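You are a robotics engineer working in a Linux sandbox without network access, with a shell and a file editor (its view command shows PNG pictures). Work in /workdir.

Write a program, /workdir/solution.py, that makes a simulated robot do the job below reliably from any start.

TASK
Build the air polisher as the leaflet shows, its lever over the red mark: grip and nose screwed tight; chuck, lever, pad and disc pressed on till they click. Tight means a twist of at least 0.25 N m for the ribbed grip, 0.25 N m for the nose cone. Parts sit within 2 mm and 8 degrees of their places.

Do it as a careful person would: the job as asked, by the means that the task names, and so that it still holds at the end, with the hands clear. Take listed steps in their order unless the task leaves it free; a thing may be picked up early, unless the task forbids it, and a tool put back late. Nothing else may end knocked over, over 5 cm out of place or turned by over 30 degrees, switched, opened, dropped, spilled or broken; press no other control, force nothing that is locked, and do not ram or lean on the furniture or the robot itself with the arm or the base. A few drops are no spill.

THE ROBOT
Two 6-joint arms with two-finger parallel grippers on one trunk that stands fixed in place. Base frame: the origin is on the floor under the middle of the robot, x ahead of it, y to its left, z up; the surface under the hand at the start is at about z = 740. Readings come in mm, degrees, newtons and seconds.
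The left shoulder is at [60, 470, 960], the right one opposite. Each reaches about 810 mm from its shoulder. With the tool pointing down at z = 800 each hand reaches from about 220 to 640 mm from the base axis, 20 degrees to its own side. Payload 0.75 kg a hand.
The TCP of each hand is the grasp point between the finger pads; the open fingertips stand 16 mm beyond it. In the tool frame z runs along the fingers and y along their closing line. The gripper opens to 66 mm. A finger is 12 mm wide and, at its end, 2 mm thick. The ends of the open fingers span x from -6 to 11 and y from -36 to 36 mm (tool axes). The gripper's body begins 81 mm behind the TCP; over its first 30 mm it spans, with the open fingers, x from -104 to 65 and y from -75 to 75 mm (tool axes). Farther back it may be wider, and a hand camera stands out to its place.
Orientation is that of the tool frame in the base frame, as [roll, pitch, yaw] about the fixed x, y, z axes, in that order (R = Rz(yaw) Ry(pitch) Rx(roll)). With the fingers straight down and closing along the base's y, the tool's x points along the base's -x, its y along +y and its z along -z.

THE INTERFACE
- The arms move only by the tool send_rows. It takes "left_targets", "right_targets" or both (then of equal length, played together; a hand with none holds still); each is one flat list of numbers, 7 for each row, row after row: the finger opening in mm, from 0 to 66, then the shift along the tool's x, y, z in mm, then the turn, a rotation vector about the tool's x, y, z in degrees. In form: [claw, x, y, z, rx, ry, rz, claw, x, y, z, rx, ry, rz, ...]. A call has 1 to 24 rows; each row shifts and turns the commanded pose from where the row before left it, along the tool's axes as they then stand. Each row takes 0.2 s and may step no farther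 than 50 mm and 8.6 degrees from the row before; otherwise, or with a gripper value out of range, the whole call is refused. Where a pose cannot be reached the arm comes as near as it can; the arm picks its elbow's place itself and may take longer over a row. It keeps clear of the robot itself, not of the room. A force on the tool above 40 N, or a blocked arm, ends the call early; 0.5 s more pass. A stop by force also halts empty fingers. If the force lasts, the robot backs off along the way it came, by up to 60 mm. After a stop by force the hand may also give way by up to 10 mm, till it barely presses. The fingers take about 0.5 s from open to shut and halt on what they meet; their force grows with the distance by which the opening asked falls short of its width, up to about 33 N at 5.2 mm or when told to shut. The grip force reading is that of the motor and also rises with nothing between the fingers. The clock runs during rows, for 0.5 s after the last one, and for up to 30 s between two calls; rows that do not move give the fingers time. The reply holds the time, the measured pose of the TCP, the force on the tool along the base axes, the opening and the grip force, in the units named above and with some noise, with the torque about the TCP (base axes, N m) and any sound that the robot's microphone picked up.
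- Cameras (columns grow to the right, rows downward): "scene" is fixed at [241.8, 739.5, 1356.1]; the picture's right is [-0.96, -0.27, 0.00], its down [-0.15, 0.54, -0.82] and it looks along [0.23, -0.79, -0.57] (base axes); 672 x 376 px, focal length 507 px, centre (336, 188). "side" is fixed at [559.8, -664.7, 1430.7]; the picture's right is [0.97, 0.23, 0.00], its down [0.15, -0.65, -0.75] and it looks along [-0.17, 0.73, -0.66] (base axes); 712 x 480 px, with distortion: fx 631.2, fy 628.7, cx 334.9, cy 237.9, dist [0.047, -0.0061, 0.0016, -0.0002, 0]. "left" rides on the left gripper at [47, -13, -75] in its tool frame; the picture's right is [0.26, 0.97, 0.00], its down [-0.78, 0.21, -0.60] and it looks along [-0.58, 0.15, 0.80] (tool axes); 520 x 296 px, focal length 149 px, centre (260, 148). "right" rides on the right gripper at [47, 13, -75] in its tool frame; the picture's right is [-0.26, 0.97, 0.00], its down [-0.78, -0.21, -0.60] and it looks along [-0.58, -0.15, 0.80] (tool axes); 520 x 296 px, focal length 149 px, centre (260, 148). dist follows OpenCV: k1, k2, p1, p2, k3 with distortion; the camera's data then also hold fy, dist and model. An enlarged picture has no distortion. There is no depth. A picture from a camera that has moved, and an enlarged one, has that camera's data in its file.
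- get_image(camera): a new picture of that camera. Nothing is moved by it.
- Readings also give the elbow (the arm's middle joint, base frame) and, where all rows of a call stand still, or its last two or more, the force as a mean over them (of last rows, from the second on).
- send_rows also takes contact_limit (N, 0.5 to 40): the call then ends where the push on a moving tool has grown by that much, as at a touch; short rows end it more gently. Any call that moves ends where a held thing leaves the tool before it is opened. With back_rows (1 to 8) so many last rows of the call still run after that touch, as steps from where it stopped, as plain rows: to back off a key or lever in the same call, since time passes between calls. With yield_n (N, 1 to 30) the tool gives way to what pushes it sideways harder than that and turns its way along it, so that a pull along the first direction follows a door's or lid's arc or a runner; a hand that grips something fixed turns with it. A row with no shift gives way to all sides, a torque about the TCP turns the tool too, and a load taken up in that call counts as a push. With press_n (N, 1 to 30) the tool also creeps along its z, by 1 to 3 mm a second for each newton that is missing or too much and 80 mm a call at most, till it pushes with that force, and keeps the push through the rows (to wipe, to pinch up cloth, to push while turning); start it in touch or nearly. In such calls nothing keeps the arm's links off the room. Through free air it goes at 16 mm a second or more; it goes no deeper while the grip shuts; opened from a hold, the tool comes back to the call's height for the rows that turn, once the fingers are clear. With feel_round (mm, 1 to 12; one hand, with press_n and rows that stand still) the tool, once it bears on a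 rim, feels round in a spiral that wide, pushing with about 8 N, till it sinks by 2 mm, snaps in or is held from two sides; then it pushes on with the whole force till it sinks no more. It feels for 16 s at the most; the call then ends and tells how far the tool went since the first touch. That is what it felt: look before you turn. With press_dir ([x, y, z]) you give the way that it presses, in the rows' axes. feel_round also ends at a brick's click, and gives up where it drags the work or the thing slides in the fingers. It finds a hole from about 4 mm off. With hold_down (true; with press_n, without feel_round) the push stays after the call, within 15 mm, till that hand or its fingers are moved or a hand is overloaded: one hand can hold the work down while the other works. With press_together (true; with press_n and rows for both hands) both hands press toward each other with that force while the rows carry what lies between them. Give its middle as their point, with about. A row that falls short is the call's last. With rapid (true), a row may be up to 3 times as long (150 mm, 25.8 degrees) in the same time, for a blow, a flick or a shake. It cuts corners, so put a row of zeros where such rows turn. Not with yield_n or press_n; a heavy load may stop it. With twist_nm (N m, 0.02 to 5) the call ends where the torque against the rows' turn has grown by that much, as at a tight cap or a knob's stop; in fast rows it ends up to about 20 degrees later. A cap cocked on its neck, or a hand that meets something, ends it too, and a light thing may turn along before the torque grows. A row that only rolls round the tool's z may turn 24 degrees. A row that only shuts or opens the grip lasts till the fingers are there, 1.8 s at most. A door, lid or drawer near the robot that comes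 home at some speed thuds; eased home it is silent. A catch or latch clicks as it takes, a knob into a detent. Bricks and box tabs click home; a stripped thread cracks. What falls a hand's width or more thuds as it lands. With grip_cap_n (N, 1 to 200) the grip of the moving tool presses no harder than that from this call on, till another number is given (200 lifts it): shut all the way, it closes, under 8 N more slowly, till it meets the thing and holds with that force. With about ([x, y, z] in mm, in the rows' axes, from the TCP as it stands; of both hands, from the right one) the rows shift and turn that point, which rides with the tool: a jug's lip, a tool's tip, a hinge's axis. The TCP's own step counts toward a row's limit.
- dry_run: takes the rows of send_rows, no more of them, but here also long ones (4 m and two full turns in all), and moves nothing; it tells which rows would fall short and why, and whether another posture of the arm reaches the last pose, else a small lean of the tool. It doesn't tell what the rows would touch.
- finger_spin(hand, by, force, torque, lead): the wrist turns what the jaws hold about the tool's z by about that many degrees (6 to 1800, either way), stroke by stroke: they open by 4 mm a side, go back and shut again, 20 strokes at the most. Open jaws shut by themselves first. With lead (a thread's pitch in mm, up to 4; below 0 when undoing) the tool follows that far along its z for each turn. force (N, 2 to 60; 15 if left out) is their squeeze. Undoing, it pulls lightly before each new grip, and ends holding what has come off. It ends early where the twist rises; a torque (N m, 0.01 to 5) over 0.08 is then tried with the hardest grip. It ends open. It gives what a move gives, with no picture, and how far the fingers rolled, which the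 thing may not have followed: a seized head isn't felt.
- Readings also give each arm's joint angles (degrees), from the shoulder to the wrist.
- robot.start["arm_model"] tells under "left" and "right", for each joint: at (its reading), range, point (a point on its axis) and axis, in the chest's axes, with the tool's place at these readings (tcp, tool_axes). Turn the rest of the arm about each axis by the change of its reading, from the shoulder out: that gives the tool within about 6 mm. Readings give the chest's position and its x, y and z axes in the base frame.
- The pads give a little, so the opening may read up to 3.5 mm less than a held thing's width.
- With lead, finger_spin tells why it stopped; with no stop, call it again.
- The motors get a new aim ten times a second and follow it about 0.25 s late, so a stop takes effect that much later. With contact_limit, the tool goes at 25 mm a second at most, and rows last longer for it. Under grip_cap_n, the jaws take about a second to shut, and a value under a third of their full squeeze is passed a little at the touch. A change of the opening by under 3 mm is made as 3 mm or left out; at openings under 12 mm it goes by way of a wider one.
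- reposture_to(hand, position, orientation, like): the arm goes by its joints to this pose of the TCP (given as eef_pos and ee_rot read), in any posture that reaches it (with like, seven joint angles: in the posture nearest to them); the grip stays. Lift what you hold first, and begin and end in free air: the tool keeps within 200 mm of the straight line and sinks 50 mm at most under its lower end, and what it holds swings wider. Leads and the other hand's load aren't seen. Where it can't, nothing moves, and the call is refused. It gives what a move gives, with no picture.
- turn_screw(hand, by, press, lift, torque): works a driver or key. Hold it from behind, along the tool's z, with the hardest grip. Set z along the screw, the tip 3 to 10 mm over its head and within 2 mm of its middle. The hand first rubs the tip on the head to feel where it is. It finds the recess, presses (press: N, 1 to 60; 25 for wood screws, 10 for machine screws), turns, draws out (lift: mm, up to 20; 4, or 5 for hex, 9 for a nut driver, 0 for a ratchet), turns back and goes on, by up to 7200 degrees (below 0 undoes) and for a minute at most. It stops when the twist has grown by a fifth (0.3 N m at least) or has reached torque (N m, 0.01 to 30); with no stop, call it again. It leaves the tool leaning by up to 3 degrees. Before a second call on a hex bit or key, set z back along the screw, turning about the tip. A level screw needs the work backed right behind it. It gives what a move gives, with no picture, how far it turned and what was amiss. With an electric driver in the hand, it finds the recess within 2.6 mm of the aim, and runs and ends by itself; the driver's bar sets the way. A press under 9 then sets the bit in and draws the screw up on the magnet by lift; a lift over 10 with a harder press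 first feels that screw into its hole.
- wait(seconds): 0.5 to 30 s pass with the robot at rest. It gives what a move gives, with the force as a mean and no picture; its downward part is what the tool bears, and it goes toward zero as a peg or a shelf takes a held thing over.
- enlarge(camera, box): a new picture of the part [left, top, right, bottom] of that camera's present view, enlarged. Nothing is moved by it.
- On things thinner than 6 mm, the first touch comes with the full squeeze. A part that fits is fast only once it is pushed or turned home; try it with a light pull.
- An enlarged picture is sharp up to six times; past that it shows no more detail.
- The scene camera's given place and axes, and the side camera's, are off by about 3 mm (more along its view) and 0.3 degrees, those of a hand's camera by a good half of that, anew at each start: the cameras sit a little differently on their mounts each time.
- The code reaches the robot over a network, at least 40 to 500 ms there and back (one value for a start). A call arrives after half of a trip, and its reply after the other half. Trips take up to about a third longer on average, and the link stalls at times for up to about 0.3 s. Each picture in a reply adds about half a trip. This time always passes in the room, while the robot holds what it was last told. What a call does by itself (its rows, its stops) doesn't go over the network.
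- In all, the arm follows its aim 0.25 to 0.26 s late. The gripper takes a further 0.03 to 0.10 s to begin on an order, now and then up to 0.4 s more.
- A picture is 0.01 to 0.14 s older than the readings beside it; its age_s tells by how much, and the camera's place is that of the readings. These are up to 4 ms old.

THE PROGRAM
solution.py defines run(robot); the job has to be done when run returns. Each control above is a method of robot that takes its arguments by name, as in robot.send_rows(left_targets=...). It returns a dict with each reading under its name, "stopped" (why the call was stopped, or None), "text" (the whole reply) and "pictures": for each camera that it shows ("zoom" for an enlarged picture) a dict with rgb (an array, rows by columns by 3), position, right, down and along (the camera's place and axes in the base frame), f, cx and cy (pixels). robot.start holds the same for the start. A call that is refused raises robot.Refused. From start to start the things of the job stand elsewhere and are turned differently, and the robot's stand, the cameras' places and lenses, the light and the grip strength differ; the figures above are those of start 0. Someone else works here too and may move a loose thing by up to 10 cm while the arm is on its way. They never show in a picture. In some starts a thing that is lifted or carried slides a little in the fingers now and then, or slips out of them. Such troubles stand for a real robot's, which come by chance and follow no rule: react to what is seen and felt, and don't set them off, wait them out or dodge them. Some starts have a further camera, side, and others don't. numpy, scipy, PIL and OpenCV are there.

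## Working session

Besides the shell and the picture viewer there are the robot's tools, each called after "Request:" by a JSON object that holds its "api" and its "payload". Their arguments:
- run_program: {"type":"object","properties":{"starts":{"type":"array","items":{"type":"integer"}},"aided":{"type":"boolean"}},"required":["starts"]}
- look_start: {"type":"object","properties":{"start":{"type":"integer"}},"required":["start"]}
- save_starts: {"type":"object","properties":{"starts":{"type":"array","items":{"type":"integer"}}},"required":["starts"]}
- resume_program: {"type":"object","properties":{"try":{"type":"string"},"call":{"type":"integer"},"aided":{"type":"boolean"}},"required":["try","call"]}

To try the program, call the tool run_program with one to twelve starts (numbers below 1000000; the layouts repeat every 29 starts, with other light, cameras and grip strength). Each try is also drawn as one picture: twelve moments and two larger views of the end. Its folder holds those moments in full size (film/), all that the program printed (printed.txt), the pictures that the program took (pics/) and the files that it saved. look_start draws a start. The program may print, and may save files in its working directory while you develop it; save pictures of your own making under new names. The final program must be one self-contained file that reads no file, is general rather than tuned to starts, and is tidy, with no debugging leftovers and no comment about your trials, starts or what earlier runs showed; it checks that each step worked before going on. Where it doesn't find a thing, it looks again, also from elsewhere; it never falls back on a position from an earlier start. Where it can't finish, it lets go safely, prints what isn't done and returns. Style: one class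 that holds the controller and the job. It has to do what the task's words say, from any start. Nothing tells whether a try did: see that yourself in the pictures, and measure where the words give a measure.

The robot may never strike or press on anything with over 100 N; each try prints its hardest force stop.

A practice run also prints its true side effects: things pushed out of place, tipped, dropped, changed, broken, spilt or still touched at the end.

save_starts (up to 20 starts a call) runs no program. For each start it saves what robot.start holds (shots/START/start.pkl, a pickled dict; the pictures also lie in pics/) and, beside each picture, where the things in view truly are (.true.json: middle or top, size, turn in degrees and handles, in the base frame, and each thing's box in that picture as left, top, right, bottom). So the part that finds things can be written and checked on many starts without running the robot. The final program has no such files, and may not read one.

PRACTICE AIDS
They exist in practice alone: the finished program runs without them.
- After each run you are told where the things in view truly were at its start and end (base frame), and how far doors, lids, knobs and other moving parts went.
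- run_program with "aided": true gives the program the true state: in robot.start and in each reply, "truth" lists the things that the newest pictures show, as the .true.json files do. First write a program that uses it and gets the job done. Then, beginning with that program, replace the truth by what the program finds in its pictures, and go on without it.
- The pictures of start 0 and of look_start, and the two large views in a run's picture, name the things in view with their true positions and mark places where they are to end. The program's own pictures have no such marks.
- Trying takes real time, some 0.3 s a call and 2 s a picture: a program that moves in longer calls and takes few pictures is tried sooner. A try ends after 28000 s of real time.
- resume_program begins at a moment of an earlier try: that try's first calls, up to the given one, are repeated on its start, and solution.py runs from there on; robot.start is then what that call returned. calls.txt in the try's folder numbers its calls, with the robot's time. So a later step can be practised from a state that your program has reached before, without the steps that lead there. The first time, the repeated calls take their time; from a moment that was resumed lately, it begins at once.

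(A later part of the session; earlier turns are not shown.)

```bash
cd /workdir && cat > dev/lg.sh <<'E'
#!/bin/bash
# lg.sh RUN stage [pattern-to-drop]
awk -v s="== $2 at" 'index($0,s)==1{p=1;print;next} /^==/{p=0} p' /workdir/runs/$1/log.txt | sed "s/np.float64//g; s/  */ /g; s/\[ /[/g; s/ \]/]/g; s/\. / /g; s/\.\]/]/g; s/^ //; s/^steer //" | grep -vE "${3:-zzzz}" | cut -c1-${4:-130}
E
for s in 7 10; do dev/lg.sh 032_start$s survey 'travel'; done; dev/lg.sh 032_start7 "drop vane 1" '^#[0-9]+ [lr] |^grip'; dev/lg.sh 032_start7 "drop spacer" '^#[0-9]+ [lr] |^grip' | head -5
```

```text
== survey at call 0, time 0, real 0
fit finger,finger #2L n=0 0.00 
guess left board #3L n=476 0.45 0 [140, -24, -18, -16] at [458 177 748] tilt 0 yaw 21
fit finger,finger #5R n=0 0.00 
guess right board #6R n=478 0.41 0 [123, -19, -9, -19] at [512 -227 748] tilt 0 yaw 20
guess fixture #9L n=251 0.49 0 [85, 82, 23, 4] at [484 -19 754] tilt 0 yaw -2
guess fixture #10R n=230 0.53 1 [86, 86, 86, 86] at [507 -3 754] tilt 0 yaw -1
fit fixture #10R n=230 0.52 
fit left board+23 #11L n=755 0.44 
fit left board+23 #12R n=725 0.54 
offsets [-1.8 0.8 -1.2 3.5 1.7 1.7] [-0.1 -0.3 0.4 -0.3 -2 -2]
left board [473.08 187.93 755.96] 23.2
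right board [511.34 -218.97 755.93] 21.8
fixture [501.55 -1.83 740.04] 0.7
== survey at call 0, time 0, real 0
fit finger,finger #2L n=0 0.00 
guess left board #3L n=363 0.50 0 [126, -15, -9, -5] at [569 244 748] tilt 0 yaw 4
fit finger,finger #5R n=0 0.00 
guess right board #6R n=542 0.30 0 [80, -24, -37, -37] at [395 -219 748] tilt 0 yaw -36
guess fixture #9L n=222 0.54 0 [86, 82, 26, 4] at [507 12 754] tilt 0 yaw 2
guess fixture #10R n=281 0.49 0 [96, 95, 2, 51] at [501 -4 754] tilt 0 yaw -1
fit fixture #10R n=281 0.49 
fit left board+23 #11L n=710 0.58 
fit left board+23 #12R n=593 0.48 
offsets [1 0.5 -0.6 -4.2 -0.7 -5.7] [0.7 0.8 -0.9 -2.3 -0.5 -2.4]
left board [569.26 206.97 756.1] -0.9
right board [395.88 -205.37 755.9] -34.1
fixture [501.68 3.61 739.99] 0.4
== drop vane 1 at call 12
hold left cost 2.8 lean 20 az 0 world-lean 20 at [-3.4 0 36] spot [3.5 0 12.5] room 20 0s
travel #13 l [428 97 827] off [-1 1 -1] q [44 32 93 10 36 -36]
fit left board+11 #14L n=492 0.44 
refit vane 1 #14L n=36 0.29 ('kept', [4, 3]) 
fit left board+11 #16L n=199 0.46 
refit vane 1 #16L n=79 0.39 
settle 1 calls [-0.51 -0.61 0.02]
settle 1 calls [0.34 -0.4 0.6]
travel #23 l [442 64 853] off [-0 1 -2] q [46 34 83 7 41 -39]
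SEEK vane 1 [447 59 822]
travel #30 r [317 -119 923] off [0 1 1] q [54 5 116 -1 33 3]
travel #31 l [379 132 923] off [1 -0 0] q [49 9 111 -4 31 -2]
refit left board+22 #32L n=904 0.48 
refit left board+22 #33R n=853 0.53 
guess vane 1 #34L n=120 0.65 #35R n=100 0.64 0 [108] at [401 30 742] tilt 90 yaw 79
guess vane 1 #36L n=119 0.65 #37R n=101 0.62 0 [106] at [401 31 741] tilt 90 yaw -99
guess vane 1 #38L n=58 0.60 #39R n=2 0.05 0 [25] at [475 45 742] tilt 90 yaw -61
guess vane 1 #40L n=95 0.10 #41R n=87 0.05 0 [-13] at [449 1 745] tilt 90 yaw 90
guess vane 1 #42L n=117 0.64 #43R n=101 0.62 0 [105] at [400 30 741] tilt 90 yaw -99
guess vane 1 #44L n=118 0.65 #45R n=101 0.64 0 [107] at [400 31 741] tilt 90 yaw 79
guess vane 1 #46L n=48 0.68 #47R n=55 0.45 0 [41] at [459 -30 744] tilt 90 yaw 30
guess vane 1 #48L n=113 0.38 #49R n=96 0.25 0 [35] at [402 27 737] tilt 90 yaw 2
guess vane 1 #50L n=52 0.01 #51R n=76 0.00 0 [-18, -20, -21, -20, -22] at [447 59 758] tilt 5 yaw 106
guess vane 1 #52L n=74 0.01 #53R n=84 0.00 0 [-22, -23, -24, -24] at [447 59 798] tilt 5 yaw 106
travel #54 r [300 -210 980] off [1 1 0] q [57 -8 119 -22 56 60]
FOUND [400.6 30.2 741.6] tilt 90 27s
hold right PASS cost 2.2 lean 120 az -90 world-lean 30 at [0 0 10] spot [6.6 0 14] room 20 1s
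travel #55 l [300 210 980] off [1 -2 1] q [60 -9 120 -27 52 57]
travel #57 r [390 32 787] off [2 -0 1] q [66 61 48 -32 70 89]
refit vane 1 #58R n=57 0.37 
refit vane 1 #60R n=117 0.39 
settle 3 calls [-0.98 1.02 0.59]
settle 4 calls [0.84 1.51 2.07]
PASS ON
refit vane 1 #70R n=50 0.63 
travel #73 r [313 -50 1038] off [-0 -1 -4] q [78 39 101 -119 109 139]
travel #75 l [330 -43 1108] off [2 0 -1] q [59 31 41 13 80 -33]
refit vane 1 #76R n=45 0.63 #77L n=66 0.64 
refit vane 1 #79L n=90 0.60 
settle 2 calls [0.44 -0.24 0.37]
settle 3 calls [0.25 -0.13 -0.47]
travel #90 r [300 -210 980] off [-2 -1 -6] q [57 -8 120 -23 56 61]
PASSED
travel #91 l [376 65 946] off [-3 -1 0] q [55 15 99 -5 34 -0]
refit vane 1 #92L n=56 0.50 #93R n=44 0.02 ('kept', [13, 10, 10]) 
HELD [0.94 -0.05 2.33] [0.61 -2.15 0.02]
!! RESULT vane 1 True
travel #95 l [400 340 799] off [-0 -4 1] q [24 13 137 -3 3 -1]
== drop spacer at call 101
!! spacer: the spacer is out of reach; trying again
!! spacer: the spacer is out of reach; trying again
!! spacer: the spacer is out of reach; trying again
!! spacer: the spacer is out of reach; trying again
```

```bash
cd /workdir && dev/lg.sh 032_start3 "drop cylinder" '^#[0-9]+ [lr] |^grip|^fit' | head -70
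```

```text
== drop cylinder at call 12
hold left cost 9.5 lean 45 az -20 world-lean 45 at [0 0 30] spot [2.5 0 7] room 20 2s
travel #15 l [546 309 838] off [0 -2 0] q [27 26 113 -91 20 109]
refit cylinder #16L n=131 0.61 
refit cylinder #18L n=260 0.67 
settle 1 calls [-1.11 0.12 -0.59]
settle 8 calls [2.85 -1.44 3.79]
!! cylinder: the jaws do not get round the cylinder; trying again
hold left cost 9.6 lean 45 az -20 world-lean 45 at [0 0 30] spot [2.5 0 7] room 20 2s
travel #32 l [544 309 839] off [-0 -1 3] q [27 25 113 -92 22 110]
refit cylinder #33L n=134 0.59 
refit cylinder #35L n=258 0.67 
settle 1 calls [-0.49 -0.32 0.18]
settle 1 calls [-0.2 0.05 0.48]
travel #42 l [506 160 906] off [0 1 -4] q [49 30 90 -61 52 91]
#43 heard: thud
SEEK cylinder [512 163 888]
travel #49 r [384 -16 923] off [-1 -1 -0] q [54 26 85 2 41 -0]
travel #51 l [429 219 923] off [-0 -0 1] q [35 7 114 -3 33 -1]
refit left board+22 #52L n=820 0.40 
refit left board+22 #53R n=864 0.51 
guess cylinder #54L n=268 0.36 #55R n=99 0.54 0 [95] at [489 217 780] tilt 91 yaw 160
guess cylinder #54L n=267 0.38 #55R n=95 0.56 1 [95, 99, 96, 92, 91, 93, 90, 91, 90, 90, 89, 90, 88, 88, 91, 92, 92, 94, 93, 94] a
guess cylinder #56L n=265 0.35 #57R n=102 0.54 0 [91] at [489 218 780] tilt 89 yaw -32
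guess cylinder #56L n=265 0.37 #57R n=95 0.57 19 [93, 93, 91, 91, 92, 91, 89, 89, 89, 88, 90, 91, 91, 89, 90, 76, 91, 88, 92, 97] 
guess cylinder #58L n=229 0.01 #59R n=235 0.00 0 [-66] at [493 169 780] tilt 90 yaw 66
guess cylinder #60L n=234 0.06 #61R n=176 0.06 0 [-35] at [495 212 776] tilt 0 yaw 144
guess cylinder #62L n=267 0.35 #63R n=105 0.53 0 [94] at [489 217 780] tilt 89 yaw -31
guess cylinder #62L n=272 0.37 #63R n=110 0.47 19 [93, 93, 93, 94, 91, 91, 92, 90, 89, 89, 90, 89, 91, 90, 90, 81, 94, 90, 94, 95]
guess cylinder #64L n=275 0.35 #65R n=111 0.45 0 [89] at [490 217 780] tilt 90 yaw 159
guess cylinder #64L n=276 0.38 #65R n=111 0.46 1 [91, 97, 95, 91, 86, 79, 88, 89, 87, 88, 89, 88, 88, 87, 89, 89, 90, 93, 90, 92] 
guess cylinder #66L n=228 0.02 #67R n=176 0.07 0 [-42] at [491 219 776] tilt 0 yaw -138
guess cylinder #68L n=228 0.02 #69R n=176 0.06 0 [-47] at [491 221 776] tilt 0 yaw 66
guess cylinder #70L n=151 0.01 #71R n=140 0.01 0 [-41, -46, -53, -58, -60] at [512 163 760] tilt 5 yaw 31
guess cylinder #72L n=209 0.03 #73R n=207 0.00 1 [-58, -55, -55, -58, -59] at [512 163 808] tilt 5 yaw 31
guess cylinder #74L n=217 0.05 #75R n=189 0.51 4 [-50, 40, -54, -37, 46] at [512 163 866] tilt 19 yaw 31
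guess cylinder #74L n=216 0.06 #75R n=191 0.51 12 [45, 46, 47, 46, 46, 45, 46, 46, 49, 47, 46, 49, 50, 46, 48, 46, 45, 46, 45, 45]
guess cylinder #76L n=233 0.44 #77R n=152 0.01 1 [43, 45] at [513 164 894] tilt 20 yaw 31
guess cylinder #76L n=233 0.44 #77R n=133 0.02 15 [45, 41, 42, 43, 44, 29, 46, 43, 46, 47, 45, 46, 44, 44, 45, 49, 43, 44, 29, 29]
travel #78 r [300 -210 980] off [-1 1 0] q [57 -9 119 -20 54 58]
FOUND [489.3 217.5 780.3] tilt 91 45s
hold left cost 13.8 lean 45 az -30 world-lean 46 at [0 0 30] spot [2.5 0 7] room 20 0s
travel #81 l [474 225 845] off [-1 -2 2] q [34 19 123 -142 11 -42]
refit cylinder #82L n=156 0.49 
refit cylinder #84L n=309 0.53 
settle 1 calls [-0.74 0.12 -0.76]
settle 1 calls [0.1 -0.23 0.46]
travel #91 l [378 62 937] off [-1 2 -2] q [53 13 110 -4 15 0]
refit cylinder #92L n=251 0.61 #93R n=87 0.77 
HELD [0.15 0.07 0.36] [0.25 0.88 -0.36]
!! RESULT cylinder True
travel #95 l [380 60 795] off [1 1 -1] q [53 34 99 -3 24 -2]
```

```bash
cd /workdir && ls && wc -l src/*.py && cat mk.sh && cat dev/harness.py && cat dev/x2.py
```

```text
__pycache__
dev
mk.sh
ov.sh
pics
runs
shots
solution.py
src
start0
   135 src/a_geom.py
   170 src/b_shapes.py
   115 src/c_parts.py
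   287 src/d_sight.py
    42 src/e_chain.py
   106 src/f_plan.py
  1157 src/g_robot.py
  2012 total
#!/bin/bash
# mk.sh UNTIL [RESUME-snapshot] [extra file]
cd /workdir
cat src/[a-g]_*.py dev/harness.py > solution.py
echo "UNTIL='$1'; RESUME='${2:+/workdir/$2}'" >> solution.py
[ -n "$3" ] && cat $3 >> solution.py
python -m py_compile solution.py
[ -n "$2" ] && python -c "
import pickle; print('call',pickle.load(open('$2','rb'))[0])"
exit 0
# ---- development harness
import pickle, os, time, traceback, sys
np.set_printoptions(precision=2, suppress=True, linewidth=400)
class Counted:
    def __init__(s, robot, n): s.r, s.n, s.start, s.Refused = robot, n, robot.start, robot.Refused
    def __getattr__(s, k):
        f = getattr(s.r, k)
        def call(**a):
            r = f(**a); s.n += 1
            extra = [l for l in r['text'].split('\n') if not l.startswith(('time', 'left_', 'right_', 'chest', 'truth', 'stops so far', 'left joints', 'right joints'))]
            if k not in ('enlarge', 'get_image') and extra: say('   #%d' % s.n, ' | '.join(extra)[:300])
            return r
        return call
LOG = open('log.txt', 'w')
_print = print
def say(*a):
    _print(*a, file=LOG, flush=True)
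def print(*a):
    say('!!', *a); _print(*a)
_agreement = agreement; LAST = []
def agreement(samples):
    r = _agreement(samples); LAST[:] = [samples, r]; return r
class Dev(Polisher):
    quiet = 0
    def draw(self, view, things):
        ss = visible_edges(view, things, self.covers(view))
        if not hasattr(view, 'dev'):
            view.dev = cv2.resize(np.ascontiguousarray(view.rgb[..., ::-1]), None, fx=2, fy=2, interpolation=cv2.INTER_CUBIC)
            os.makedirs('ov', exist_ok=True)
            pickle.dump(dict(rgb=view.rgb, f=view.f, centre=view.centre, camera=world(view.camera), things={k: (t.kind, world(t)) for k, t in self.things.items()},
                         fingers=[world(f) for a in self.arms.values() for f in a.fingers], tools=[world(a.tool) for a in self.arms.values()]), open('ov/%04d.pkl' % view.n, 'wb'))
        for s in ss:
            for p, g in zip(linearise(s, [])[0], _agreement([s])):
                cv2.circle(view.dev, tuple(int(x) for x in np.rint(p * 2 + .5)), 1, (0, 255, 0) if g > .3 else (255, 0, 255), -1)
        cv2.imwrite('ov/%04d.jpg' % view.n, view.dev, [1, 88])
        a = _agreement(ss)
        return '#%d%s n=%d %.2f' % (view.n, view.hand, len(a), a.mean() if len(a) else 0)
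    def names(self, things): return ','.join(t.name for t in things) if len(things) < 3 else things[0].name + '+%d' % (len(things) - 1)
    def fit(self, view, things, *a, **k):
        r = super().fit(view, things, *a, **k)
        if not self.quiet and things: say('      fit', self.names(things), self.draw(view, things), '' if r >= SEEN else 'X %.2f' % r)
        return r
    def adopt(self, outcomes):
        b = super().adopt(outcomes); self.last = (len(outcomes), [o is b for o in outcomes].index(True), [int(o.evidence) for o in outcomes]); return b
    def refit(self, views, things, *a):
        self.quiet += 1
        try: r = super().refit(views, things, *a)
        finally: self.quiet -= 1
        say('      refit', self.names(things), *[self.draw(v, things) for v in views], '' if self.last[0] == 1 else ('WIDE' if self.last[1] else 'kept', self.last[2]), '' if r >= SEEN else 'X'); return r
    def pick_guess(self, views, root, *a, **k):
        self.quiet += 1
        try: r = super().pick_guess(views, root, *a, **k)
        finally: self.quiet -= 1
        say('      guess', root.name, *[self.draw(v, self.standing_on(root)) for v in views], self.last[1], self.last[2], 'at', middle(root).round(), 'tilt %.0f yaw %.0f' % (tilt_of(world(root)) / DEG, yaw_of(world(root)) / DEG)); return r
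    def look(self, arm, *a):
        v = super().look(arm, *a); v.n = self.robot.n; v.hand = arm.hand[0].upper(); return v
    def settle(self, arm, point, goal, *a, **k):
        n = self.robot.n; r = super().settle(arm, point, goal, *a, **k)
        say('    settle', self.robot.n - n, 'calls', carry(world(arm.tool), point) - goal); return r
    def steer(self, arm, point, goal, *a, **k):
        g = carry(world(arm.tool), point) - goal; super().steer(arm, point, goal, *a, **k)
        say('        steer #%d' % self.robot.n, arm.hand[0], g.round(1), '->', (carry(world(arm.tool), point) - goal).round(1), 'F', self.reply[arm.hand + '_wrist_force'])
    def grip(self, arm, claw, *a, **k):
        r = super().grip(arm, claw, *a, **k); say('    grip #%d' % self.robot.n, arm.hand[0], round(claw, 1), arm.width); return r
    def travel(self, arm, target, *a):
        super().travel(arm, target, *a); say('    travel #%d' % self.robot.n, arm.hand[0], target[:3, 3].round(), 'off', (world(arm.tool) - target)[:3, 3].round(), 'q', (arm.angles / DEG).round())
    def choose_hold(self, plan):
        t = time.time(); h = super().choose_hold(plan); P = world(self.things[plan.name]) @ h.grasp
        say('   hold', h.arm.hand, 'PASS' * h.passing, 'cost %.1f lean %.0f az %.0f world-lean %.0f' % (h.cost, 180 - tilt_of(h.grasp) / DEG, azimuth_of(h.grasp) / DEG, 180 - tilt_of(P) / DEG), 'at', h.held_at, 'spot', h.spot.round(1), 'room', h.room, '%.0fs' % (time.time() - t)); return h
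    def see_held(self, arm, views):
        a = arm.held.local; super().see_held(arm, views); b = arm.held.local
        d, r = carry(b, arm.hold.held_at) - carry(a, arm.hold.held_at), turn_of(b @ inverse(a)) / DEG
        if np.abs(d).max() > 1.5 or np.abs(r).max() > 3: say('    SLID', d, r)
    def enter(self, arm, mate):
        say('   enter', mate[1]); super().enter(arm, mate); say('   in', self.height_over(arm, mate))
    def insert(self, arm, plan):
        super().insert(arm, plan); say('   down', (inverse(self.seat_of(plan)) @ world(arm.held))[:3, 3], self.reply[arm.hand + '_wrist_force'])
    def is_seated(self, plan):
        off = inverse(self.seat_of(plan)) @ world(self.things[plan.name]); r = super().is_seated(plan)
        say('  placed', plan.name, off[:3, 3], turn_of(off) / DEG, r, 'tail yaw %.1f' % (yaw_of(self.things['tail'].local) / DEG)); return r
    def is_sunk(self, *a):
        r = super().is_sunk(*a); say('  sunk', r); return r
    def twist_on(self, arm, plan):
        r = super().twist_on(arm, plan); say('    twist #%d %.2f az %.0f' % (self.robot.n, r, azimuth_of(world(arm.tool)) / DEG), (carry(world(arm.tool), plan.spot) - carry(self.seat_of(plan), plan.held_at)).round(1), self.reply[arm.hand + '_wrist_force']); return r
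    def see_lift(self, arm, plan):
        r = super().see_lift(arm, plan); say('   lift %.1f' % r); return r
    def press(self, arm, point, limit):
        a = carry(world(arm.tool), point); n = self.robot.n; super().press(arm, point, limit); say('   press', limit, self.robot.n - n, 'calls', (carry(world(arm.tool), point) - a).round(1), 'clicked', self.clicked)
    def seek(self, part):
        say('  SEEK', part.name, middle(part).round()); t = time.time(); super().seek(part); say('  FOUND', middle(part).round(1), 'tilt %.0f' % (tilt_of(world(part)) / DEG), '%.0fs' % (time.time() - t))
    def pass_on(self, giver):
        say('  PASS ON'); r = super().pass_on(giver); say('  PASSED'); return r
def run(robot):
    t0 = time.time(); name = None
    if RESUME:
        n, state = pickle.load(open(RESUME, 'rb')); job = Dev.__new__(Dev); job.__dict__.update(state); job.robot = Counted(robot, n)
        for t in job.things.values(): t.form = SHAPES[t.kind]
    else:
        job = Dev(Counted(robot, 0)); job.done = []
    def snap(name):
        job.done.append(name)
        pickle.dump((job.robot.n, {k: v for k, v in job.__dict__.items() if k != 'robot'}), open('snap_%s.pkl' % name.replace(' ', '_'), 'wb'))
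    job.mark = None
    try:
        for name, stage in job.stages():
            name = name.replace('finding the parts', 'survey').replace('turning the slot for', 'turn')
            if UNTIL in job.done: break
            if name in job.done: continue
            say('== %s at call %d, time %.0f, real %.0f' % (name, job.robot.n, job.reply['time'], time.time() - t0))
            if not job.persist(name, stage):
                print('GAVE UP', name); break
            snap(name)
            if name == 'survey':
                say('   offsets', *[(a.offsets / DEG).round(1) for a in job.arms.values()])
                for k in ('left board', 'right board', 'fixture'): say('  ', k, world(job.things[k])[:3, 3], round(yaw_of(world(job.things[k])) / DEG, 1))
        if AFTER: AFTER(job)
        if UNTIL == 'all': say('== withdraw at call', job.robot.n); job.persist('withdraw', job.withdraw)
    except Exception:
        print('FAILED in', name, traceback.format_exc()[-700:])
    print('done', job.done[-1:], 'calls', job.robot.n, 'real', round(time.time() - t0))
AFTER = None
def AFTER(job):
    """drop a part on purpose, recover it up to a usual hold, then lay it down"""
    key = int(abs(job.robot.start['left_eef_pos'][0] * 10 + job.robot.start['right_eef_pos'][1] * 10)); rng = np.random.default_rng(key)
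    for name in rng.permutation(DROPS)[:COUNT]:
        plan = STEPS[name]; part = job.things[name]; say('== drop %s at call %d' % (name, job.robot.n))
        def drop():
            arm = job.holder() or job.fetch(plan); P = world(arm.tool)
            job.glide(arm, job.raised(arm, P, 790))
            to = shifted(world(arm.tool), rng.uniform(0, 0.5) * (np.array([470, 0, 0]) - P[:3, 3]) * (1, 1, 0))
            job.travel(arm, job.raised(arm, to @ pose(rotation=turn(rng.normal(0, 0.07, 3))), job.ceiling(to, to, 130) + 20))
            job.grip(arm, arm.width + 12); job.grip(arm, 0.0); return True
        def regain():
            arm = job.holder()
            if arm is not None and not job.grips(arm.hold): job.release(arm, plan)
            arm = job.holder() or job.fetch(plan)
            if arm.hold.passing: arm = job.pass_on(arm)
            job.park(job.other(arm))
            T = pose((380, arm.side * 60, 900), yaw=job.bearing(arm, np.array([380, arm.side * 60, 0])) - azimuth_of(inverse(part.local))) @ inverse(part.local)
            job.travel(arm, T); job.loosen(part, job.slide(arm, (1.5, 0.2, 1.5), (0.5, 3, 0.5)))
            job.see_held(arm, job.both_look(arm, middle(part), 50 + size_of(part.form)))
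            say('  HELD', twist_between(arm.hold.grasp, inverse(part.local))[:3], twist_between(arm.hold.grasp, inverse(part.local))[3:] / DEG); return True
        ok = job.persist(name, drop) and job.persist(name, regain)
        print('RESULT', name, ok)
        if job.holder() is not None:
            job.persist('down', lambda: job.put_down(job.holder()) or True)
        part.lost = False if ok else True
DROPS = ['rotor', 'pin', 'vane 1', 'lever', 'tail', 'cylinder', 'chuck', 'pad', 'grip', 'spacer', 'disc', 'nose']; COUNT = 2
```

```bash
cd /workdir && cat src/a_*.py src/b_*.py
```

```text
"""Builds the air polisher with two soft arms.

Every part has an edge model. The models are fitted to the camera pictures, which gives the true
places of hands and parts; the arms are then steered by those places, not by their own readings.
Units are mm, N and radians, unless a name or a comment says degrees.
"""
from functools import partial
from itertools import cycle, dropwhile, product
from types import SimpleNamespace

import cv2
import numpy as np
from scipy.spatial import ConvexHull
from scipy.spatial.transform import Rotation

DEG = np.pi / 180
UP = np.array([0.0, 0.0, 1.0])


# ---------------------------------------------------------------- poses

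def turn(vector):
    return cv2.Rodrigues(np.asarray(vector, float))[0]


def turn_of(matrix):
    return Rotation.from_matrix(matrix[:3, :3]).as_rotvec()


def square(axes):
    """The rotation nearest to rounded axes."""
    left, _, right = np.linalg.svd(np.asarray(axes, float))
    return left @ right


def pose(position=(0, 0, 0), rotation=None, yaw=0.0):
    matrix = np.eye(4)
    matrix[:3, :3] = turn(UP * yaw) if rotation is None else rotation
    matrix[:3, 3] = position
    return matrix


def inverse(matrix):
    return pose(-matrix[:3, :3].T @ matrix[:3, 3], matrix[:3, :3].T)


def carry(matrix, points):
    return np.asarray(points, float) @ matrix[:3, :3].T + matrix[:3, 3]


def step_of(twist):
    return pose(twist[:3], turn(twist[3:]))


def twist_between(first, second):
    """The shift and turn that lead from one pose to the other, along the axes of the first."""
    relative = inverse(first) @ second
    return np.concatenate([relative[:3, 3], turn_of(relative)])


def shifted(matrix, shift):
    return pose(matrix[:3, 3] + shift, matrix[:3, :3])


def yaw_of(matrix):
    return np.arctan2(matrix[1, 0] - matrix[0, 1], matrix[0, 0] + matrix[1, 1])


def azimuth_of(tool):
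    return np.arctan2(tool[1, 2], tool[0, 2])


def tilt_of(matrix):
    return np.arccos(np.clip(matrix[2, 2], -1, 1))


def wrap(angle, period=2 * np.pi):
    return (angle + period / 2) % period - period / 2


def heading(angle):
    return np.array([np.cos(angle), np.sin(angle), 0.0])


def leaning(azimuth, lean):
    """Tool axes with a level closing line and the fingers leaning out toward the azimuth."""
    along = heading(azimuth) * np.sin(lean) - UP * np.cos(lean)
    closing = heading(azimuth + np.pi / 2)
    return np.stack([np.cross(closing, along), closing, along], axis=1)


def spread(shift, angle, about=None):
    """A pose covariance from standard deviations in mm and degrees, about a pose within the thing."""
    sigma = np.concatenate([np.broadcast_to(shift, 3), np.broadcast_to(angle, 3) * DEG])
    about = np.eye(4) if about is None else about
    axes = about[:3, :3]
    root = np.block([[axes, np.cross(about[:3, 3], axes.T).T], [np.zeros((3, 3)), axes]]) * np.maximum(sigma, 1e-4)
    return root @ root.T


def between(first, second, share):
    rotation = first[:3, :3] @ turn(share * turn_of(first[:3, :3].T @ second[:3, :3]))
    return pose(first[:3, 3] + share * (second[:3, 3] - first[:3, 3]), rotation)


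def eased(count):
    """Shares of a way that is begun and ended gently."""
    shares = np.arange(1, count + 1) / count
    return shares * shares * (3 - 2 * shares)


def ramp(first, second, pace, hold=0):
    """Poses from one to the other, at most pace mm and a third as many degrees apart."""
    twist = twist_between(first, second)
    count = int(max(np.linalg.norm(twist[:3]), 3 * np.linalg.norm(twist[3:]) / DEG) / pace) + 1
    return [first] * hold + [between(first, second, (k + 1) / count) for k in range(count)]


def picture_pose(picture):
    return pose(picture["position"], square(np.transpose([picture["right"], picture["down"], picture["along"]])))


def read_pose(reply, hand):
    return pose(reply[hand + "_eef_pos"], Rotation.from_euler("xyz", reply[hand + "_ee_rot"], degrees=True).as_matrix())


def distance_to(point, start, end):
    share = np.clip((point - start) @ (end - start) / max((end - start) @ (end - start), 1e-9), 0, 1)
    return np.linalg.norm(start + share * (end - start) - point)


def unit(vectors):
    return vectors / np.maximum(np.linalg.norm(vectors, axis=-1, keepdims=True), 1e-9)


# ---------------------------------------------------------------- shapes

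SPACING = 0.6


def piece(curves=(), hulls=()):
    """Curves and flanks are looked for in pictures; bands and hulls hide what lies behind them; the skin is kept clear of."""
    return SimpleNamespace(curves=list(curves), hulls=list(hulls), flanks=[], bands=[], skin=[])


def arc(radius, z, outward=(0, 1), centre=(0, 0)):
    angle = np.linspace(0, 2 * np.pi, int(2 * np.pi * radius / SPACING), endpoint=False)
    radial = np.stack([np.cos(angle), np.sin(angle), 0 * angle], axis=1)
    return radial * radius + (*centre, z), np.cross(UP, radial), radial * outward[0] + UP * outward[1]


def segment(start, end, outward):
    start, end = np.asarray(start, float), np.asarray(end, float)
    count = max(2, int(np.linalg.norm(end - start) / SPACING))
    points = start + np.outer((np.arange(count) + 0.5) / count, end - start)
    return points, np.tile(unit(end - start), (count, 1)), np.tile(unit(np.asarray(outward, float)), (count, 1))


def lathe(profile, plain=(), unseen=()):
    """A turned body from its (radius, z) corners, counter-clockwise.

    Corners listed in plain show no edge, and neither do the outlines that begin at those in unseen.
    """
    corners = np.array(profile, float)
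    ahead = np.roll(corners, -1, axis=0)
    normals = unit((ahead - corners)[:, ::-1] * (1, -1))
    made = piece()
    for index, (corner, following) in enumerate(zip(corners, ahead)):
        if corner[0] > 0 and index not in plain:
            made.curves.append(arc(*corner, outward=unit(normals[index] + normals[index - 1])))
        if corner[0] > 0 or following[0] > 0:
            made.bands.append((*corner, *following))
            for radius, z in np.linspace(corner, following, int(np.linalg.norm(following - corner) / 8) + 1, endpoint=False):
                made.skin += [heading(angle) * radius + UP * z for angle in np.arange(0, 360, 15 if radius > 10 else 45) * DEG]
        if normals[index, 0] > 0.5 and following[1] - corner[1] > 2 and index not in unseen:
            made.flanks.append((*corner, *following))
    return made


def block(corners, seen=lambda start, end: True):
    """A convex body from its corners; seen picks the edges that show."""
    hull = ConvexHull(np.array(corners, float))
    made = piece(hulls=[np.unique(hull.equations.round(6), axis=0)])
    for face, neighbours in enumerate(hull.neighbors):
        for slot, other in enumerate(neighbours):
            normals = hull.equations[[face, other], :3]
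            start, end = hull.points[np.delete(hull.simplices[face], slot)]
            if other > face and normals[0] @ normals[1] < 0.9:
                made.skin += list(np.linspace(start, end, int(np.linalg.norm(end - start) / 6) + 2))
                made.curves += [segment(start, end, normals.sum(axis=0))] * bool(seen(start, end))
    return made


def prism(outline, low, high, **options):
    return block([(x, y, z) for x, y in outline for z in (low, high)], **options)


def rectangle(x0, x1, y0, y1):
    return [(x0, y0), (x1, y0), (x1, y1), (x0, y1)]


def hexagon(flats, centre=(0, 0), start=0.0):
    return [centre + heading(start + k * np.pi / 3)[:2] * flats / np.sqrt(3) for k in range(6)]


def mark(outline, z, closed=True):
    """Lines drawn on a face that looks up."""
    pairs = list(zip(outline, [*outline[1:], outline[0]]))[:None if closed else -1]
    return piece([segment((*start, z), (*end, z), UP) for start, end in pairs])


def hole(radius, z, centre, facing=1):
    return piece([arc(radius, z, (0, facing), centre)])


def shape(*pieces):
    curves = [curve for each in pieces for curve in each.curves]
    columns = [np.concatenate([np.zeros((0, 3))] + [curve[k] for curve in curves]) for k in range(3)]
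    return SimpleNamespace(
        points=columns[0], tangents=columns[1], outward=columns[2],
        labels=np.repeat(np.arange(len(curves)), [len(curve[0]) for curve in curves]), curves=len(curves),
        flanks=[flank for each in pieces for flank in each.flanks],
        bands=np.array([band for each in pieces for band in each.bands]).reshape(-1, 4),
        hulls=[hull for each in pieces for hull in each.hulls],
        skin=np.reshape([point for each in pieces for point in each.skin], (-1, 3)))


def squashed(form, share):
    """A soft shape between the jaws: narrower along its y."""
    return SimpleNamespace(**{**vars(form), "points": form.points * (1, share, 1), "bands": form.bands * (share, 1, share, 1),
                              "flanks": [flank for flank in form.flanks if flank[0] < 10]})


def gaps_to(form, points):
    """About how far each point is from the convex bodies of a shape; negative inside."""
    return np.min([(points @ planes[:, :3].T + planes[:, 3]).max(axis=1) for planes in form.hulls], axis=0)


def middle_of(form):
    return (form.skin.min(axis=0) + form.skin.max(axis=0)) / 2


def size_of(form):
    return np.ptp(form.skin, axis=0).max()


def resting_poses(form, flat, even):
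    """The poses in which a shape can lie still, with its middle over the origin of the floor.

    A flat one can lie on its sides too; an even one looks the same when it is turned over.
    """
    centre = middle_of(form)
    hull = ConvexHull(form.skin[:, ::2].round(1))
    turns = [(side * np.pi / 2, 0, 0) for side in (-1, 1)[even:] if flat]
    for (x, z, offset), ends in zip(hull.equations, hull.points[hull.simplices]):
        reach, height = (ends - centre[::2]) @ (z, -x), -offset - centre[::2] @ (x, z)
        repeated = (even and z > 0.01) or ((even or not flat) and x < -0.01)
        if reach.min() < 2 and reach.max() > -2 and np.ptp(reach) > 0.5 * height and not repeated:
            turns.append((0, np.arctan2(x, -z), 0))
    return [pose((*(-rotation @ centre)[:2], -(form.skin @ rotation[2]).min()), rotation) for rotation in map(turn, turns)]


def outline_of(form, eye):
    """Points, tangents, outward directions and curve numbers of all edges, for an eye in the shape's frame."""
    found = [(form.points, form.tangents, form.outward, form.labels)]
    for index, (r0, z0, r1, z1) in enumerate(form.flanks):
        slope = (r1 - r0) / (z1 - z0)
        cosine = (r0 + slope * (eye[2] - z0)) / max(np.hypot(*eye[:2]), 1e-6)
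        for side in (-1, 1) if abs(cosine) < 1 else ():
            radial = heading(np.arctan2(eye[1], eye[0]) + side * np.arccos(cosine))
            line = segment(radial * r0 + UP * z0, radial * r1 + UP * z1, radial - UP * slope)
            found.append((*line, np.full(len(line[0]), form.curves + index)))
    return [np.concatenate(column) for column in zip(*found)]


def hides(form, points, eye):
    """Whether the shape lies between each point and the eye (all in the shape's frame)."""
    rays = eye - points
    hidden = np.zeros(len(points), bool)
    with np.errstate(all="ignore"):
        for planes in form.hulls:
            rate = rays @ planes[:, :3].T
            reach = -(points @ planes[:, :3].T + planes[:, 3]) / rate
            enter = np.where(rate < 0, reach, 0).max(axis=1)
            hidden |= np.maximum(enter, 0) < np.minimum(np.where(rate >= 0, reach, 1).min(axis=1), 1)
        if len(form.bands):
            flat = (rays[:, :2] ** 2).sum(axis=1)
            lead = (rays[:, :2] * points[:, :2]).sum(axis=1)
            square = (points[:, :2] ** 2).sum(axis=1)
            near = np.flatnonzero(square - lead ** 2 / flat < form.bands[:, 0].max() ** 2)
            flat, lead, square, z, climb = (each[near, None] for each in (flat, lead, square, points[:, 2], rays[:, 2]))
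            r0, z0, r1, z1 = form.bands.T
            slope = (r1 - r0) / np.where(z1 == z0, 1, z1 - z0)
            radius = r0 + slope * (z - z0)
            a, b, c = flat - (slope * climb) ** 2, lead - radius * slope * climb, square - radius ** 2
            t = (z0 - z) / climb
            span = np.sqrt(square + 2 * t * lead + t * t * flat)
            hit = (z1 == z0) & (t > 0) & (t < 1) & ((span - r0) * (span - r1) <= 0)
            for sign in (-1, 1):
                t = (-b + sign * np.sqrt(b * b - a * c)) / a
                hit |= (z1 != z0) & (t > 0) & (t < 1) & ((z + t * climb - z0) * (z + t * climb - z1) <= 0)
            hidden[near] |= hit.any(axis=1)
    return hidden
```

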